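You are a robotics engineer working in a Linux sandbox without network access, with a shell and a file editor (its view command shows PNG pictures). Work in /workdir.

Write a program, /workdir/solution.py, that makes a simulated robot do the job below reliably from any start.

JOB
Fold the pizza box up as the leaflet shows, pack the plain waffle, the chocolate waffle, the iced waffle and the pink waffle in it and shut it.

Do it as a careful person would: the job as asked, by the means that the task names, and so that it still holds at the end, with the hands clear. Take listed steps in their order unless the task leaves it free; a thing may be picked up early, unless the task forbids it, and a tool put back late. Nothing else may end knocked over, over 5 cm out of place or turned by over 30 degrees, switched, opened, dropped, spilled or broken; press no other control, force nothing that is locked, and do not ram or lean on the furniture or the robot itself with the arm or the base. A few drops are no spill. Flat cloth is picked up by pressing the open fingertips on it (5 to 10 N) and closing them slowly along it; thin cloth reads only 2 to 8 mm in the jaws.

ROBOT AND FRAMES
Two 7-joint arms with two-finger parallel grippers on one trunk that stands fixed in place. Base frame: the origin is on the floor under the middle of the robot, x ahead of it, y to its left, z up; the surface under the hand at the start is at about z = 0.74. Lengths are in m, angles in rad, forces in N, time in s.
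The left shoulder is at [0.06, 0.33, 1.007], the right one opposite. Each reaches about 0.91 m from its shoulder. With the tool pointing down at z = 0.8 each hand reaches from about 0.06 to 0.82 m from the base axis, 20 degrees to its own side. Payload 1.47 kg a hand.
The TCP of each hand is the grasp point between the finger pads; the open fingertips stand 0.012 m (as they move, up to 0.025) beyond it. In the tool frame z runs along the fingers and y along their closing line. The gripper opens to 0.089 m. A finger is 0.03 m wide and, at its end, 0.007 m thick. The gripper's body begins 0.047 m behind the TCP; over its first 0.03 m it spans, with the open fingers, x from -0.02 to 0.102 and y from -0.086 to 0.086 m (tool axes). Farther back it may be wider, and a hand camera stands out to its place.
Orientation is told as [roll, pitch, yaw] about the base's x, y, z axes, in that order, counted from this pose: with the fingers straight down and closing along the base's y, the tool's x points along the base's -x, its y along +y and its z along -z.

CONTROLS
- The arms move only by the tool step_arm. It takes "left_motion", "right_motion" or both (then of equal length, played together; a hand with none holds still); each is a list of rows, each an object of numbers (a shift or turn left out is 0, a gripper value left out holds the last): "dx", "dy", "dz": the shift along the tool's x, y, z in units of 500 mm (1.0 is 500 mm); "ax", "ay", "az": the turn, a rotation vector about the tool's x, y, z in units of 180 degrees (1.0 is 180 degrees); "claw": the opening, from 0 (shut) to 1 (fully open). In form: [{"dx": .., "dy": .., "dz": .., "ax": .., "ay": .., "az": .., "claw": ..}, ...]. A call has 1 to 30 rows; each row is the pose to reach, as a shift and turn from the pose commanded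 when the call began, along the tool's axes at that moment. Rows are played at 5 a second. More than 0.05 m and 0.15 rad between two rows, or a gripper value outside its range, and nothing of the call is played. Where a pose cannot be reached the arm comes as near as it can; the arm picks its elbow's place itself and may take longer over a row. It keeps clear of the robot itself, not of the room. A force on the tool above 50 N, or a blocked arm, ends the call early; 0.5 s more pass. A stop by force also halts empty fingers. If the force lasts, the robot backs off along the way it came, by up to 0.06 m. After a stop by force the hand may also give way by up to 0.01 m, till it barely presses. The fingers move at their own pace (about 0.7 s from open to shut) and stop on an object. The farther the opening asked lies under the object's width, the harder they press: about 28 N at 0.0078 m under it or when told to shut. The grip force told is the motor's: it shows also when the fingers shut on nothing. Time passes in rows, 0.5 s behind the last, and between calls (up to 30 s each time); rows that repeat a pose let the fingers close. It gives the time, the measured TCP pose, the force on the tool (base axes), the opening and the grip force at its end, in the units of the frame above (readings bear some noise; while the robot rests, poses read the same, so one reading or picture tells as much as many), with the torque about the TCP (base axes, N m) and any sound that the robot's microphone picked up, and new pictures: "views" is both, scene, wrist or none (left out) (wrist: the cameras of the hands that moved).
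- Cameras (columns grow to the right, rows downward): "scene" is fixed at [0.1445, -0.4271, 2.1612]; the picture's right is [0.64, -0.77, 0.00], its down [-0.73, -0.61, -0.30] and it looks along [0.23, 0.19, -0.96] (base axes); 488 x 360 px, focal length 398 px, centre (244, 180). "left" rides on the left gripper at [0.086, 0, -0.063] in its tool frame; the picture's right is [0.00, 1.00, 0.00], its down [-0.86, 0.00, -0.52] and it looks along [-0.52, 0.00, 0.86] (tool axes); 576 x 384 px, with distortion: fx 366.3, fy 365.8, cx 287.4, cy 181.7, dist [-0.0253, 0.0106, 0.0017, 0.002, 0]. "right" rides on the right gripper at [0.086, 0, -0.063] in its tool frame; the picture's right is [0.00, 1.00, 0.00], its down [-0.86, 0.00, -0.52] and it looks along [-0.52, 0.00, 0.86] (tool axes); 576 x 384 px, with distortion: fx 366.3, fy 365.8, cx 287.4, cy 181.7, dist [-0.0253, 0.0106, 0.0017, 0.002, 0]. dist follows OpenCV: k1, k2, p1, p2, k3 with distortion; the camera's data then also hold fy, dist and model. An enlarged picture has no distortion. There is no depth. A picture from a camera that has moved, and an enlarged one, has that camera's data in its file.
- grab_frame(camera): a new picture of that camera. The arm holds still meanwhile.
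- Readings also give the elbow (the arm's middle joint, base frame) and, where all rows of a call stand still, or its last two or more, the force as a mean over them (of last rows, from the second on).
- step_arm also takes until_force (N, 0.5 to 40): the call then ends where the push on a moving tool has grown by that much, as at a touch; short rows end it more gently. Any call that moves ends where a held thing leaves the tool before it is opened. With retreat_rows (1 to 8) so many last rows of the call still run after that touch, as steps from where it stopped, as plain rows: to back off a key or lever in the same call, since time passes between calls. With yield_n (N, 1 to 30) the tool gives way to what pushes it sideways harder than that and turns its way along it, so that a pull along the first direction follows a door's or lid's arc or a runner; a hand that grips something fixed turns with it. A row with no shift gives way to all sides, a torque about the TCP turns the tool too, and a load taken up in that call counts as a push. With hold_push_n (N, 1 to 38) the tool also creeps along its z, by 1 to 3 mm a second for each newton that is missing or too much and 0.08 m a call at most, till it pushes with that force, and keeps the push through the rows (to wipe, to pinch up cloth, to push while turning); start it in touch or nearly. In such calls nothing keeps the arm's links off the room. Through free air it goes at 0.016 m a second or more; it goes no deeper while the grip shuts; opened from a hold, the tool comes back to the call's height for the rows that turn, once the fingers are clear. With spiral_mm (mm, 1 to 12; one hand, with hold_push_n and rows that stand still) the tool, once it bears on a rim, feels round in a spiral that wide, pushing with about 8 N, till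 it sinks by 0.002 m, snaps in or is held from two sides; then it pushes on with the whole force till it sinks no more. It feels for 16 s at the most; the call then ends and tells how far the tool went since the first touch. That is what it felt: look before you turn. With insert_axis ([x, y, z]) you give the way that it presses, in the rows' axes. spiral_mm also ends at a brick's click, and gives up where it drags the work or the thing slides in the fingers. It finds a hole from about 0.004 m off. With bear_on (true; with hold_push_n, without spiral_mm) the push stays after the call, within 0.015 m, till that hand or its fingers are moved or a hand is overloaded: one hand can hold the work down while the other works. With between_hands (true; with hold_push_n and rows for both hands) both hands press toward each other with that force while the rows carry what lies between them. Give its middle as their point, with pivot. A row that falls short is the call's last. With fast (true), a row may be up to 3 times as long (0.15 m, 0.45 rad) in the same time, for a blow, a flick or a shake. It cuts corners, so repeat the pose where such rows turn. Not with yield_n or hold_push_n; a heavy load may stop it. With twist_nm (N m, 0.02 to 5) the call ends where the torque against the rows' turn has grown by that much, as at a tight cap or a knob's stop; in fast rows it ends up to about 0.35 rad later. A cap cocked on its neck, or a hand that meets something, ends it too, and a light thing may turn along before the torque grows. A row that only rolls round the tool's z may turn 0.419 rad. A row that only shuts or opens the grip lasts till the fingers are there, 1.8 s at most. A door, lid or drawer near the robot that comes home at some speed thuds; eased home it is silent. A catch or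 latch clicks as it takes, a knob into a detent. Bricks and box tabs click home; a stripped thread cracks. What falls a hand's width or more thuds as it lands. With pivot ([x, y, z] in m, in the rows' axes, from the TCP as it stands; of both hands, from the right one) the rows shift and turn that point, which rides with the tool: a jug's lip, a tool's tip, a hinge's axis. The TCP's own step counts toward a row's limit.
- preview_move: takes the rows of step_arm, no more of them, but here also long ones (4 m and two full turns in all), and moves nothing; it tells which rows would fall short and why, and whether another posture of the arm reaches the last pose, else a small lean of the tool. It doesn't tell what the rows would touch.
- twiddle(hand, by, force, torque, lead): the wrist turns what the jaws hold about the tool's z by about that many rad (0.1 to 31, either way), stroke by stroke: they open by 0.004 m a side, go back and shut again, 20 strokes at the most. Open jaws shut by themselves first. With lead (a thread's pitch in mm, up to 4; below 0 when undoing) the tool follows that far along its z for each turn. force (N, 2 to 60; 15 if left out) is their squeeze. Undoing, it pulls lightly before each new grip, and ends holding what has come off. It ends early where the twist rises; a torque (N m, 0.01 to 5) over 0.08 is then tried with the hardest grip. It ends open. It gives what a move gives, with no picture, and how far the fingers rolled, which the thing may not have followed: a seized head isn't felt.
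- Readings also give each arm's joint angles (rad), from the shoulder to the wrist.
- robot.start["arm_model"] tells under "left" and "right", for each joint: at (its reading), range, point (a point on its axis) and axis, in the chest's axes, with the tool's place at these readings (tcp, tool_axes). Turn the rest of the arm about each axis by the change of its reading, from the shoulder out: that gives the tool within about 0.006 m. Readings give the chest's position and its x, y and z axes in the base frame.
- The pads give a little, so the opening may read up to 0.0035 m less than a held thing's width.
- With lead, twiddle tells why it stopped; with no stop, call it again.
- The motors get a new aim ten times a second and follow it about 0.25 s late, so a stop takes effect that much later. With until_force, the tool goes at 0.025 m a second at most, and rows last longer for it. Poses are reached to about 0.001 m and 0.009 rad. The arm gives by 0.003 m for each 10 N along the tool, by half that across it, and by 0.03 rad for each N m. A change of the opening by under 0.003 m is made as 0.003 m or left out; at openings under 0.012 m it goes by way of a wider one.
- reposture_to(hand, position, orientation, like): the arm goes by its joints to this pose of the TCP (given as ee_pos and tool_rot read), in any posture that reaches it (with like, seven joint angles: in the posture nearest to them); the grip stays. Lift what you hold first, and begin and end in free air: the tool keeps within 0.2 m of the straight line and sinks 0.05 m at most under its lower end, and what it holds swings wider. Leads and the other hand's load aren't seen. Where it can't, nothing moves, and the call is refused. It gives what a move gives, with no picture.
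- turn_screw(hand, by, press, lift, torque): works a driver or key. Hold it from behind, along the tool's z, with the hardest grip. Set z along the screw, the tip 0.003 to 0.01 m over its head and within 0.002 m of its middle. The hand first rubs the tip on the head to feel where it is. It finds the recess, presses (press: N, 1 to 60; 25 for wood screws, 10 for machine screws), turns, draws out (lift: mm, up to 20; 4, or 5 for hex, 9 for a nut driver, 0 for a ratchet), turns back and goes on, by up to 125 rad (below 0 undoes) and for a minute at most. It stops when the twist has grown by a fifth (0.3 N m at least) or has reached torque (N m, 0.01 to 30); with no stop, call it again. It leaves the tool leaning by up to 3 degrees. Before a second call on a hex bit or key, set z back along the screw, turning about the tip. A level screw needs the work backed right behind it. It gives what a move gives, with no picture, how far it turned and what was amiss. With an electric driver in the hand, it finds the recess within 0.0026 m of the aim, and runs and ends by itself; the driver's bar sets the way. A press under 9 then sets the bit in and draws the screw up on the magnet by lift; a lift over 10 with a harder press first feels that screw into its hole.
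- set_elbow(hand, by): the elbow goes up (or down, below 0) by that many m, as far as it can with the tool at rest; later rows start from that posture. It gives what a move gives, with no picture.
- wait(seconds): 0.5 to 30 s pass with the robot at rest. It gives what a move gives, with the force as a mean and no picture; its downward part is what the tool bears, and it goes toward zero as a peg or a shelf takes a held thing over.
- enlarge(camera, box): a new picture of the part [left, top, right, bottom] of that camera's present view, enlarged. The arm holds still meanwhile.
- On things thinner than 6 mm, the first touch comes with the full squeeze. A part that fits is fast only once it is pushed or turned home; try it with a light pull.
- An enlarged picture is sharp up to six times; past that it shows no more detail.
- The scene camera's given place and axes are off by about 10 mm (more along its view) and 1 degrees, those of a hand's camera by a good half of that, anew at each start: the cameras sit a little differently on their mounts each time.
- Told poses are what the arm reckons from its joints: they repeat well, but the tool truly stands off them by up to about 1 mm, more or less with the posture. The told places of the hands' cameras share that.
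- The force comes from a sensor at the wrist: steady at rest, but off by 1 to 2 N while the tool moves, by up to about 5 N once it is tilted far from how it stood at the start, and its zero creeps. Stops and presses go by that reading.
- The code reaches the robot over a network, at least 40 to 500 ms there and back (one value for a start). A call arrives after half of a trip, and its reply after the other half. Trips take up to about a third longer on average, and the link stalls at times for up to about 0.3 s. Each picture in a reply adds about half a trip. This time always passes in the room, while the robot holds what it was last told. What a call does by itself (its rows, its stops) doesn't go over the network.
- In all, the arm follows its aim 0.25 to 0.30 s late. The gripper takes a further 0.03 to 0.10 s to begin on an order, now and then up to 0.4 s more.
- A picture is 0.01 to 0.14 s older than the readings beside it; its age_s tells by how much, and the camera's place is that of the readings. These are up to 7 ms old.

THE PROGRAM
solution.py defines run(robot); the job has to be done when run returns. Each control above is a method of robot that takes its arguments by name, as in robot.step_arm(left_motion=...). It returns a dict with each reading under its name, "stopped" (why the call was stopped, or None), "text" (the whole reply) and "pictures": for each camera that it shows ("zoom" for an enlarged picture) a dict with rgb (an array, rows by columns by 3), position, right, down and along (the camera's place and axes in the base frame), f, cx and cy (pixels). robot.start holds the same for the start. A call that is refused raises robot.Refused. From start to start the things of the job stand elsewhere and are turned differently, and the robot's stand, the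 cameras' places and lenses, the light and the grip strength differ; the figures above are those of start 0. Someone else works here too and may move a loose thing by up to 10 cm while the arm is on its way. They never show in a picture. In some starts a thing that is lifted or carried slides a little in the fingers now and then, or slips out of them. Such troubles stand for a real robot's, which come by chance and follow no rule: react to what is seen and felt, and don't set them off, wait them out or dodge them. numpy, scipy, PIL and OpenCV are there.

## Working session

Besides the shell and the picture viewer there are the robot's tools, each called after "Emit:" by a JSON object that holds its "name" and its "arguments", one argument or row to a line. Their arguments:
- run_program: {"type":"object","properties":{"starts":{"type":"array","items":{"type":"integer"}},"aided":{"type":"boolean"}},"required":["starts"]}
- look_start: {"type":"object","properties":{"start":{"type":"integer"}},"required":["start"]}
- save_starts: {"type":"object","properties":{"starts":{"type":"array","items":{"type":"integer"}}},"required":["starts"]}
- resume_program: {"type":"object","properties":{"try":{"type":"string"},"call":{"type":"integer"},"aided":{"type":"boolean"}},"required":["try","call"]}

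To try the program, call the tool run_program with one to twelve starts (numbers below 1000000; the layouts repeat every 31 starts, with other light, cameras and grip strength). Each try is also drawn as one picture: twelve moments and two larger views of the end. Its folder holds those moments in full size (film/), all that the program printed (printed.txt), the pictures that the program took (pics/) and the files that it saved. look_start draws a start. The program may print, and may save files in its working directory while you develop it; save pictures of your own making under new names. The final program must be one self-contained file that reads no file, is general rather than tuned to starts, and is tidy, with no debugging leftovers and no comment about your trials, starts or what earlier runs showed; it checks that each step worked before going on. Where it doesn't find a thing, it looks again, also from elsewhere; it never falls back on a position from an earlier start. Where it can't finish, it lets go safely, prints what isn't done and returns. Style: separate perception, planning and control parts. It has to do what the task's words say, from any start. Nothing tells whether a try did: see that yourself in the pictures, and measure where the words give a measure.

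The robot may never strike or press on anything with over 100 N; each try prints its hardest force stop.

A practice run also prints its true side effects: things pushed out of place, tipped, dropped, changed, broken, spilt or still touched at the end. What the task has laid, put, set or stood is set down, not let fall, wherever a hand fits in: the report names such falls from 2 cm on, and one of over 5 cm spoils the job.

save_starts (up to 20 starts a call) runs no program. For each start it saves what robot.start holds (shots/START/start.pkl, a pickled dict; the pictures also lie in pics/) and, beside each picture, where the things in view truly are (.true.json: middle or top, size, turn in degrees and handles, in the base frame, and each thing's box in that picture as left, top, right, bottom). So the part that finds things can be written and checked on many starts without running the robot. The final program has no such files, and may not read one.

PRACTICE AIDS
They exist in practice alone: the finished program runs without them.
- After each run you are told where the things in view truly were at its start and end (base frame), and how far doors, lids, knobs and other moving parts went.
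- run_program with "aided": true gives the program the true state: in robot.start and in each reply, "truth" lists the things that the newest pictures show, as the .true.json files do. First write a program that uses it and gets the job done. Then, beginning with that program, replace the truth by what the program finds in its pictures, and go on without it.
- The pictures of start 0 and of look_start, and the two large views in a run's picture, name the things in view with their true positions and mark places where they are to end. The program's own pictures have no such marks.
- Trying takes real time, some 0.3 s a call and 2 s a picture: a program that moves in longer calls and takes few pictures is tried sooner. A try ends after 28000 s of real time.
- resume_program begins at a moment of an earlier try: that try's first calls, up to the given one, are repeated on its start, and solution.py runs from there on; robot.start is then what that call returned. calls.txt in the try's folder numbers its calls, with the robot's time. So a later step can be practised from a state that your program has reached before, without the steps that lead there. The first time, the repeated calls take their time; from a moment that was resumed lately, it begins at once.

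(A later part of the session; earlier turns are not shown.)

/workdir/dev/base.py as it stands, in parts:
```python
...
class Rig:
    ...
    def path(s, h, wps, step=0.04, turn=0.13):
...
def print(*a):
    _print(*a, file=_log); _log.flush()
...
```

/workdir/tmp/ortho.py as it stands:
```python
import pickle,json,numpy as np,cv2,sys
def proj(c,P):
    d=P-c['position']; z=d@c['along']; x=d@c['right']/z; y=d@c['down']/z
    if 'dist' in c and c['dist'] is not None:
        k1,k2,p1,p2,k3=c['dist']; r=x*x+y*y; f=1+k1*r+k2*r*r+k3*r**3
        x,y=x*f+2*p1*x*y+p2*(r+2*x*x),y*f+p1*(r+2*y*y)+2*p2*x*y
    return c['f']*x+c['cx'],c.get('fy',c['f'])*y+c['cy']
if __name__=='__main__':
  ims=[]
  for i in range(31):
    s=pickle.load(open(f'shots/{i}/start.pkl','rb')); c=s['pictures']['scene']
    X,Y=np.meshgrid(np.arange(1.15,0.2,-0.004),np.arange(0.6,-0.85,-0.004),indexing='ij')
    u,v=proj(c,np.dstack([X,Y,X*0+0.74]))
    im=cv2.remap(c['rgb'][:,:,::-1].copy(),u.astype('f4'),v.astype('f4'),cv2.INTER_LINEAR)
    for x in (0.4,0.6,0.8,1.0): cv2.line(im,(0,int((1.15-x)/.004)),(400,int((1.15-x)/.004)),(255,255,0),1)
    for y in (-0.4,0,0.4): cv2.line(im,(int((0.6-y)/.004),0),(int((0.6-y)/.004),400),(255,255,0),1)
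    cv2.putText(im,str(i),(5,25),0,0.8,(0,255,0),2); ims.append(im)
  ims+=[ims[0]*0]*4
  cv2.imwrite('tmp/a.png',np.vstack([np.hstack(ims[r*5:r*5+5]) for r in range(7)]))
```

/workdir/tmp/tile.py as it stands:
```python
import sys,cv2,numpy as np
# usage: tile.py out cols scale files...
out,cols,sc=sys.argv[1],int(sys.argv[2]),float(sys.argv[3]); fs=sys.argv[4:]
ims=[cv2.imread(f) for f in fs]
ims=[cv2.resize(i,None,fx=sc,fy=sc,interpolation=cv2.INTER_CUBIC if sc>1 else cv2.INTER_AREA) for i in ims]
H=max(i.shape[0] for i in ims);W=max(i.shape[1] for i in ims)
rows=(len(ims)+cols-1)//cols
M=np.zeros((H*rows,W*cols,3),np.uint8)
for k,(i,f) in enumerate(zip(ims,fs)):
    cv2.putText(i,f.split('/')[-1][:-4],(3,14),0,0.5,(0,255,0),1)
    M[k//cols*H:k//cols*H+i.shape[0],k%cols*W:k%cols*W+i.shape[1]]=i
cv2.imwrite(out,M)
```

Emit:
{"name": "run_program", "arguments": {
  "starts": [34,37,40],
  "aided": true
}}

```text
start 34: the program ran to its end; ended at 25 s after 15 calls; force stops 0; side effects: none; picture: runs/062_start34/film.png
truly, at the start (base frame, m): pizza box middle [0.636, -0.312, 0.741], turned -160.0 degrees; plain waffle middle [0.696, 0.089, 0.757], turned 39.0 degrees; pizza box inside top [0.637, -0.314, 0.743], turned -160.0 degrees; chocolate waffle middle [0.625, 0.037, 0.757], turned 34.0 degrees; iced waffle middle [0.623, 0.19, 0.757], turned 32.0 degrees; pink waffle middle [0.552, 0.139, 0.757], turned 38.0 degrees; pizza box right front ear middle [0.473, -0.23, 0.741], turned to -0.0 degrees (shut 90.0, open 0.0); pizza box inner wall middle [0.573, -0.138, 0.741], turned to 0.0 degrees (shut 90.0, open 0.0); pizza box wall top middle [0.583, -0.163, 0.741], turned to 0.0 degrees (shut 90.0, open 0.0); pizza box front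 wall middle [0.592, -0.189, 0.741], turned to -0.0 degrees (shut 90.0, open 0.0); waffle board middle [0.624, 0.114, 0.744], turned 36.0 degrees; pizza box right side middle [0.518, -0.355, 0.741], turned to 0.0 degrees (shut 90.0, open 0.0); pizza box left front ear middle [0.709, -0.145, 0.741], turned to -0.0 degrees (shut 90.0, open 0.0); pizza box right back ear middle [0.563, -0.477, 0.741], turned to 0.0 degrees (shut 90.0, open 0.0); pizza box left side middle [0.755, -0.269, 0.741], turned to 0.0 degrees (shut 90.0, open 0.0)
truly, at the end (base frame, m): pizza box middle [0.636, -0.312, 0.741], turned -160.0 degrees; plain waffle middle [0.696, 0.089, 0.757], turned 39.0 degrees; pizza box inside top [0.637, -0.314, 0.743], turned -160.0 degrees; chocolate waffle middle [0.625, 0.037, 0.757], turned 34.0 degrees; iced waffle middle [0.623, 0.19, 0.757], turned 32.0 degrees; pink waffle middle [0.552, 0.139, 0.757], turned 38.0 degrees; pizza box right front ear middle [0.473, -0.23, 0.741], turned to -0.0 degrees (shut 90.0, open 0.0); pizza box inner wall middle [0.573, -0.138, 0.741], turned to 0.0 degrees (shut 90.0, open 0.0); pizza box wall top middle [0.583, -0.163, 0.741], turned to 0.0 degrees (shut 90.0, open 0.0); pizza box front wall middle [0.592, -0.189, 0.741], turned to -0.0 degrees (shut 90.0, open 0.0); pizza box right side middle [0.518, -0.355, 0.741], turned to 0.0 degrees (shut 90.0, open 0.0); pizza box left front ear middle [0.709, -0.145, 0.741], turned to -0.0 degrees (shut 90.0, open 0.0); waffle board middle [0.624, 0.114, 0.744], turned 36.0 degrees; pizza box left side middle [0.755, -0.269, 0.741], turned to 0.0 degrees (shut 90.0, open 0.0); pizza box right back ear middle [0.563, -0.477, 0.741], turned to 0.0 degrees (shut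 90.0, open 0.0); pizza box right lid wing middle [0.616, -0.596, 0.741], turned to 0.0 degrees (shut 90.0, open 0.0)
truly, parts that move: pizza box right front ear turns from 90 (shut) to 0 (open) degrees: -0 at the start, -0 to -0 on the way, -0 at the end; pizza box inner wall turns from 90 (shut) to 0 (open) degrees: 0 at the start, 0 to 0 on the way, 0 at the end; pizza box wall top turns from 90 (shut) to 0 (open) degrees: 0 at the start, 0 to 0 on the way, 0 at the end; pizza box front wall turns from 90 (shut) to 0 (open) degrees: -0 at the start, -0 to -0 on the way, -0 at the end; pizza box right side turns from 90 (shut) to 0 (open) degrees: 0 at the start, 0 to 0 on the way, 0 at the end; pizza box left front ear turns from 90 (shut) to 0 (open) degrees: -0 at the start, -0 to -0 on the way, -0 at the end; pizza box right back ear turns from 90 (shut) to 0 (open) degrees: 0 at the start, 0 to 0 on the way, 0 at the end; pizza box left side turns from 90 (shut) to 0 (open) degrees: 0 at the start, 0 to 0 on the way, 0 at the end

start 37: the program ran to its end; ended at 25 s after 15 calls; force stops 0; side effects: none; picture: runs/062_start37/film.png
truly, at the start (base frame, m): pizza box middle [0.655, -0.243, 0.741], turned 177.0 degrees; plain waffle middle [0.582, 0.041, 0.757], turned -55.0 degrees; pizza box inside top [0.654, -0.245, 0.743], turned 177.0 degrees; chocolate waffle middle [0.535, 0.115, 0.757], turned -60.0 degrees; iced waffle middle [0.688, 0.107, 0.757], turned -62.0 degrees; pink waffle middle [0.641, 0.182, 0.757], turned -56.0 degrees; waffle board middle [0.611, 0.111, 0.744], turned -58.0 degrees; pizza box right side middle [0.529, -0.236, 0.741], turned to 0.0 degrees (shut 90.0, open 0.0); pizza box right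 front ear middle [0.537, -0.103, 0.741], turned to -0.0 degrees (shut 90.0, open 0.0); pizza box right back ear middle [0.522, -0.366, 0.741], turned to 0.0 degrees (shut 90.0, open 0.0); pizza box front wall middle [0.662, -0.112, 0.741], turned to -0.0 degrees (shut 90.0, open 0.0); pizza box wall top middle [0.664, -0.085, 0.741], turned to 0.0 degrees (shut 90.0, open 0.0); pizza box inner wall middle [0.665, -0.058, 0.741], turned to 0.0 degrees (shut 90.0, open 0.0); pizza box back wall middle [0.647, -0.373, 0.741], turned to -0.0 degrees (shut 90.0, open 0.0)
truly, at the end (base frame, m): pizza box middle [0.655, -0.243, 0.741], turned 177.0 degrees; plain waffle middle [0.582, 0.041, 0.757], turned -55.0 degrees; pizza box inside top [0.654, -0.245, 0.743], turned 177.0 degrees; chocolate waffle middle [0.535, 0.115, 0.757], turned -60.0 degrees; iced waffle middle [0.688, 0.107, 0.757], turned -62.0 degrees; pink waffle middle [0.641, 0.182, 0.757], turned -56.0 degrees; pizza box right front ear middle [0.537, -0.103, 0.741], turned to -0.0 degrees (shut 90.0, open 0.0); pizza box right side middle [0.529, -0.236, 0.741], turned to 0.0 degrees (shut 90.0, open 0.0); pizza box front wall middle [0.662, -0.112, 0.741], turned to -0.0 degrees (shut 90.0, open 0.0); pizza box wall top middle [0.664, -0.085, 0.741], turned to 0.0 degrees (shut 90.0, open 0.0); pizza box inner wall middle [0.665, -0.058, 0.741], turned to 0.0 degrees (shut 90.0, open 0.0); waffle board middle [0.611, 0.111, 0.744], turned -58.0 degrees; pizza box right back ear middle [0.522, -0.366, 0.741], turned to 0.0 degrees (shut 90.0, open 0.0); pizza box left front ear middle [0.788, -0.118, 0.741], turned to -0.0 degrees (shut 90.0, open 0.0); pizza box right lid wing middle [0.524, -0.495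, 0.741], turned to 0.0 degrees (shut 90.0, open 0.0); pizza box back wall middle [0.647, -0.373, 0.741], turned to -0.0 degrees (shut 90.0, open 0.0)
truly, parts that move: pizza box right side turns from 90 (shut) to 0 (open) degrees: 0 at the start, 0 to 0 on the way, 0 at the end; pizza box right front ear turns from 90 (shut) to 0 (open) degrees: -0 at the start, -0 to -0 on the way, -0 at the end; pizza box right back ear turns from 90 (shut) to 0 (open) degrees: 0 at the start, 0 to 0 on the way, 0 at the end; pizza box front wall turns from 90 (shut) to 0 (open) degrees: -0 at the start, -0 to -0 on the way, -0 at the end; pizza box wall top turns from 90 (shut) to 0 (open) degrees: 0 at the start, 0 to 0 on the way, 0 at the end; pizza box inner wall turns from 90 (shut) to 0 (open) degrees: 0 at the start, 0 to 0 on the way, 0 at the end; pizza box back wall turns from 90 (shut) to 0 (open) degrees: -0 at the start, -0 to -0 on the way, -0 at the end; pizza box right lid wing turns from 90 (shut) to 0 (open) degrees: 0 at the start, 0 to 0 on the way, 0 at the end

start 40: the program ran to its end; ended at 30 s after 15 calls; force stops 0; side effects: none; picture: runs/062_start40/film.png
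truly, at the start (base frame, m): pizza box middle [0.61, -0.249, 0.741], turned -175.0 degrees; plain waffle middle [0.855, 0.036, 0.757], turned -14.0 degrees; pizza box inside top [0.61, -0.251, 0.743], turned -175.0 degrees; chocolate waffle middle [0.771, 0.062, 0.757], turned -19.0 degrees; iced waffle middle [0.892, 0.156, 0.757], turned -21.0 degrees; pink waffle middle [0.808, 0.182, 0.757], turned -15.0 degrees; pizza box right front ear middle [0.473, -0.128, 0.741], turned to -0.0 degrees (shut 90.0, open 0.0); pizza box right side middle [0.484, -0.26, 0.741], turned to 0.0 degrees (shut 90.0, open 0.0); pizza box front wall middle [0.598, -0.119, 0.741], turned to -0.0 degrees (shut 90.0, open 0.0); pizza box wall top middle [0.596, -0.092, 0.741], turned to 0.0 degrees (shut 90.0, open 0.0); pizza box inner wall middle [0.594, -0.065, 0.741], turned to 0.0 degrees (shut 90.0, open 0.0); pizza box right back ear middle [0.496, -0.39, 0.741], turned to 0.0 degrees (shut 90.0, open 0.0); pizza box back wall middle [0.621, -0.38, 0.741], turned to -0.0 degrees (shut 90.0, open 0.0); pizza box left front ear middle [0.723, -0.107, 0.741], turned to -0.0 degrees (shut 90.0, open 0.0); pizza box left side middle [0.735, -0.239, 0.741], turned to 0.0 degrees (shut 90.0, open 0.0)
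truly, at the end (base frame, m): pizza box middle [0.61, -0.249, 0.741], turned -175.0 degrees; plain waffle middle [0.855, 0.036, 0.757], turned -14.0 degrees; pizza box inside top [0.61, -0.251, 0.743], turned -175.0 degrees; chocolate waffle middle [0.771, 0.062, 0.757], turned -19.0 degrees; iced waffle middle [0.892, 0.156, 0.757], turned -21.0 degrees; pink waffle middle [0.808, 0.182, 0.757], turned -15.0 degrees; pizza box right front ear middle [0.473, -0.128, 0.741], turned to -0.0 degrees (shut 90.0, open 0.0); pizza box wall top middle [0.596, -0.092, 0.741], turned to 0.0 degrees (shut 90.0, open 0.0); pizza box right side middle [0.484, -0.26, 0.741], turned to 0.0 degrees (shut 90.0, open 0.0); pizza box front wall middle [0.598, -0.119, 0.741], turned to -0.0 degrees (shut 90.0, open 0.0); pizza box inner wall middle [0.594, -0.065, 0.741], turned to 0.0 degrees (shut 90.0, open 0.0); pizza box left front ear middle [0.723, -0.107, 0.741], turned to -0.0 degrees (shut 90.0, open 0.0); pizza box right back ear middle [0.496, -0.39, 0.741], turned to 0.0 degrees (shut 90.0, open 0.0); pizza box right lid wing middle [0.516, -0.518, 0.741], turned to 0.0 degrees (shut 90.0, open 0.0); pizza box left side middle [0.735, -0.239, 0.741], turned to 0.0 degrees (shut 90.0, open 0.0); pizza box back wall middle [0.621, -0.38, 0.741], turned to -0.0 degrees (shut 90.0, open 0.0)
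truly, parts that move: pizza box right front ear turns from 90 (shut) to 0 (open) degrees: -0 at the start, -0 to -0 on the way, -0 at the end; pizza box right side turns from 90 (shut) to 0 (open) degrees: 0 at the start, 0 to 0 on the way, 0 at the end; pizza box front wall turns from 90 (shut) to 0 (open) degrees: -0 at the start, -0 to -0 on the way, -0 at the end; pizza box wall top turns from 90 (shut) to 0 (open) degrees: 0 at the start, 0 to 0 on the way, 0 at the end; pizza box inner wall turns from 90 (shut) to 0 (open) degrees: 0 at the start, 0 to 0 on the way, 0 at the end; pizza box right back ear turns from 90 (shut) to 0 (open) degrees: 0 at the start, 0 to 0 on the way, 0 at the end; pizza box back wall turns from 90 (shut) to 0 (open) degrees: -0 at the start, -0 to -0 on the way, -0 at the end; pizza box left front ear turns from 90 (shut) to 0 (open) degrees: -0 at the start, -0 to -0 on the way, -0 at the end
```

```bash
cd /workdir; for r in runs/062*; do echo $r; cat $r/log.txt | cut -c1-600; done; python3 tmp/tile.py tmp/a.png 4 0.75 runs/062_start37/pics/*.png
```

```text
runs/062_start34
Traceback (most recent call last):
  File "solution.py", line 350, in run
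    arms.move({h: [viewing(c - d * (b + back) + UP * hgt, c, turn_by(UP * a) @ d)]}, rest=1); shot('cal', h)
    ~~~~~~~~~^^^^^^^^^^^^^^^^^^^^^^^^^^^^^^^^^^^^^^^^^^^^^^^^^^^^^^^^^^^^^^^^^^^^^^^^^^^^^^^
  File "solution.py", line 262, in move
    rows = self._play(rows, until_force)
  File "solution.py", line 295, in _play
    raise Trouble(f"a move fell short: {stopped or 'out of reach'}")
<run_path>.Trouble: a move fell short: out of reach
 y 0.004 m and 0.035 rad)
right_ee_pos: [0.3008, -0.5905, 1.0614]
right_tool_rot: [0.003, 0.541, 2.361]
right_ft_force: [0.1, -0.3, 0.4]
right_ft_torque: [0.07, 0.05, 0.01]
right_opening: 0.0
right_grasp_force: 22.6
right_joint angles: [-0.571, -0.883, -0.215, 2.66, -0.251, 0.82, 0.15]
right_elbow: [-0.109, -0.2351, 1.2331]
left joints allow a turn about the tool's z of: [1.745, -4.363]
chest position: [0.0001, -0.0001, 1.007]
chest axes: [[1.0, 0.0, 0.0], [0.0, 1.0, 0.0001], [0.0, -0.0001, 1.0]]
24.9
runs/062_start37
Traceback (most recent call last):
  File "solution.py", line 350, in run
    arms.move({h: [viewing(c - d * (b + back) + UP * hgt, c, turn_by(UP * a) @ d)]}, rest=1); shot('cal', h)
    ~~~~~~~~~^^^^^^^^^^^^^^^^^^^^^^^^^^^^^^^^^^^^^^^^^^^^^^^^^^^^^^^^^^^^^^^^^^^^^^^^^^^^^^^
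  File "solution.py", line 262, in move
    rows = self._play(rows, until_force)
  File "solution.py", line 295, in _play
    raise Trouble(f"a move fell short: {stopped or 'out of reach'}")
<run_path>.Trouble: a move fell short: out of reach
 r); short by 0.008 m and 0.07 rad)
right_ee_pos: [0.301, -0.5909, 1.0618]
right_tool_rot: [0.0, 0.545, 2.358]
right_ft_force: [-0.1, -0.2, -0.1]
right_ft_torque: [0.01, -0.03, 0.02]
right_opening: 0.0
right_grasp_force: 22.5
right_joint angles: [-0.567, -0.885, -0.22, 2.662, -0.253, 0.817, 0.152]
right_elbow: [-0.11, -0.235, 1.2318]
left joints allow a turn about the tool's z of: [1.92, -4.363]
chest position: [0.0, -0.0001, 1.0073]
chest axes: [[1.0, 0.0, 0.0], [0.0, 1.0, 0.0], [0.0, 0.0, 1.0]]
24.7
runs/062_start40
Traceback (most recent call last):
  File "solution.py", line 350, in run
    arms.move({h: [viewing(c - d * (b + back) + UP * hgt, c, turn_by(UP * a) @ d)]}, rest=1); shot('cal', h)
    ~~~~~~~~~^^^^^^^^^^^^^^^^^^^^^^^^^^^^^^^^^^^^^^^^^^^^^^^^^^^^^^^^^^^^^^^^^^^^^^^^^^^^^^^
  File "solution.py", line 262, in move
    rows = self._play(rows, until_force)
  File "solution.py", line 295, in _play
    raise Trouble(f"a move fell short: {stopped or 'out of reach'}")
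<run_path>.Trouble: a move fell short: out of reach
 hort by 0.012 m and 0.122 rad)
right_ee_pos: [0.3005, -0.591, 1.0615]
right_tool_rot: [0.002, 0.545, 2.362]
right_ft_force: [-0.1, 0.8, -0.2]
right_ft_torque: [-0.1, -0.02, -0.03]
right_opening: 0.0
right_grasp_force: 16.8
right_joint angles: [-0.572, -0.887, -0.215, 2.663, -0.25, 0.815, 0.147]
right_elbow: [-0.1101, -0.234, 1.2319]
left joints allow a turn about the tool's z of: [1.92, -4.363]
chest position: [-0.0002, 0.0, 1.0069]
chest axes: [[1.0, 0.0, 0.0], [0.0, 1.0, 0.0], [0.0, 0.0, 1.0]]
30.0
```

View /workdir/tmp/a.png

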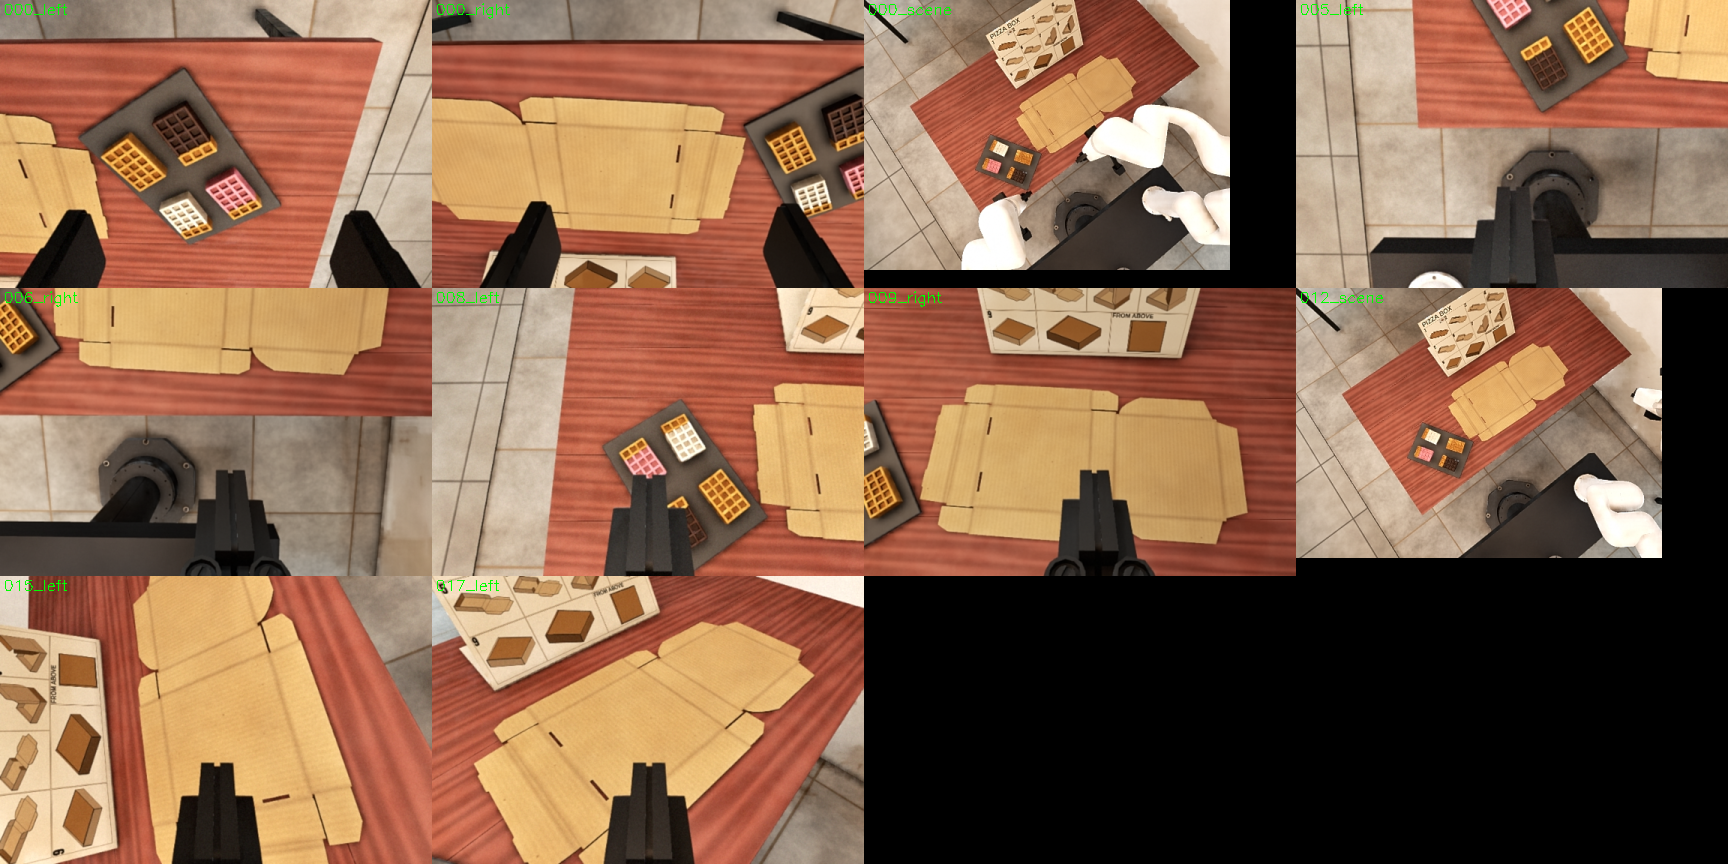

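```bash
cd /workdir && cat > tmp/o2.py <<'E'
import sys,pickle,numpy as np,cv2
sys.path.insert(0,'tmp')
from ortho import proj
S=pickle.load(open('runs/062_start37/shots.pkl','rb'))
c=S[3][2]; b=[t for t in S[3][3] if t['name']=='pizza box'][0]; print(b)
a=np.radians(b['yaw']-180); 
k=2.6
v,u=np.meshgrid(np.arange(230,-420,-1/k),np.arange(175,-175,-1/k))
P=np.dstack([b['centre'][0]+(u*np.cos(a)-v*np.sin(a))/1000,b['centre'][1]+(u*np.sin(a)+v*np.cos(a))/1000,u*0+0.743])
x,y=proj(c,P); im=cv2.remap(c['rgb'][:,:,::-1].copy(),x.astype('f4'),y.astype('f4'),cv2.INTER_CUBIC)
for t in range(-400,230,50): cv2.line(im,(int((230-t)*k),0),(int((230-t)*k),14),(255,255,0),1); cv2.putText(im,str(t),(int((230-t)*k)-10,26),0,0.4,(255,255,0))
for t in range(-150,170,50): cv2.line(im,(0,int((175-t)*k)),(14,int((175-t)*k)),(255,255,0),1); cv2.putText(im,str(t),(16,int((175-t)*k)),0,0.4,(255,255,0))
cv2.imwrite('tmp/a.png',im)
E
python3 tmp/o2.py
```

```text
{'name': 'pizza box', 'centre': [0.655, -0.243, 0.741], 'size': [0.203, 0.213, 0.003], 'yaw': 177.0, 'tilt': 0, 'foot_top_z': [0.74, 0.743]}
```

View /workdir/tmp/a.png

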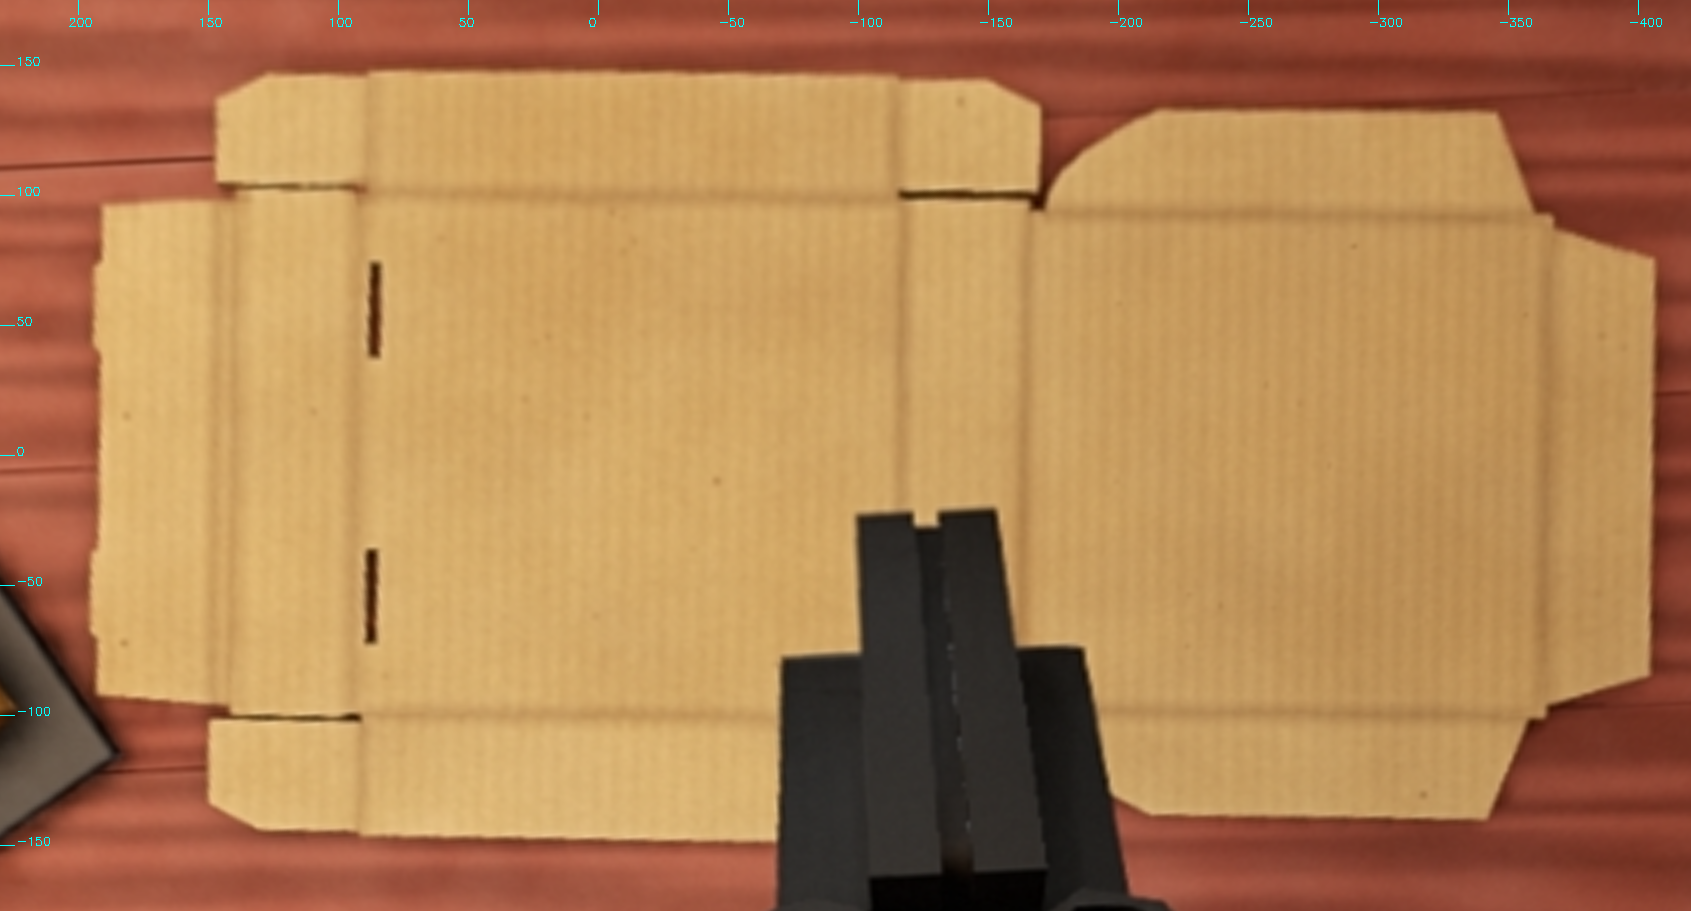

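```bash
cd /workdir && cat > tmp/col.py <<'E'
import sys,pickle,json,numpy as np,cv2
sys.path.insert(0,'tmp')
from ortho import proj
np.set_printoptions(precision=2,suppress=True,linewidth=220)
def samp(c,t,uv,z):
    a=np.radians(t['yaw']-180); u,v=uv
    P=np.c_[t['centre'][0]+(u*np.cos(a)-v*np.sin(a))/1000,t['centre'][1]+(u*np.sin(a)+v*np.cos(a))/1000,u*0+z]
    x,y=proj(c,P); H,W=c['rgb'].shape[:2]; ok=(x>0)&(y>0)&(x<W-1)&(y<H-1)
    return c['rgb'][y[ok].astype(int),x[ok].astype(int)].astype(float)
rng=np.random.default_rng(0); rows=[]
for i in range(31):
    s=pickle.load(open(f'shots/{i}/start.pkl','rb')); T={}
    for c in ('scene','left','right'):
        for t in json.load(open(f'shots/{i}/pics/000_{c}.true.json'))['things']: T[t['name']]=t
    for cam in ('scene','left','right'):
        c=s['pictures'][cam]
        a=samp(c,T['pizza box'],(rng.uniform(-90,90,400),rng.uniform(-340,150,400)),.743); a=a[(a[:,0]>1.3*a[:,2])&(a[:,0]>70)&(a[:,1]>.6*a[:,0])]
        im=c['rgb'].reshape(-1,3).astype(float); t=im[(im[:,0]>1.6*im[:,1])&(im[:,0]>50)]
        if len(a)<30: continue
        A=np.median(a,0); B=np.median(t,0); rows.append(np.r_[A[0],A[1:]/A[0],B[0],B[1:]/B[0],A[0]/B[0],(A[1:]/A[0])/(B[1:]/B[0]), np.percentile(t[:,1]/t[:,0],[5,95])])
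r=np.array(rows); print(len(r)); print('cardR g/r b/r  tabR g/r b/r  ratios  p5 p95')
for p in (0,5,50,95,100): print(np.percentile(r,p,axis=0))
E
python3 tmp/col.py; python3 tmp/tile.py tmp/a.png 6 0.52 shots/{1,2,3,5,8,10,12,15,17,19,22,25}/pics/000_{left,right}.png
```

```text
75
cardR g/r b/r  tabR g/r b/r  ratios  p5 p95
[144.     0.69   0.37  96.     0.42   0.27   1.14   1.46   1.17   0.33   0.51]
[153.85   0.72   0.41 107.7    0.44   0.3    1.22   1.5    1.21   0.37   0.52]
[194.     0.77   0.47 139.     0.49   0.37   1.37   1.57   1.29   0.43   0.56]
[223.6    0.82   0.54 185.3    0.54   0.42   1.49   1.67   1.43   0.47   0.6 ]
[253.     0.84   0.57 221.     0.55   0.45   1.75   1.71   1.48   0.49   0.61]
```

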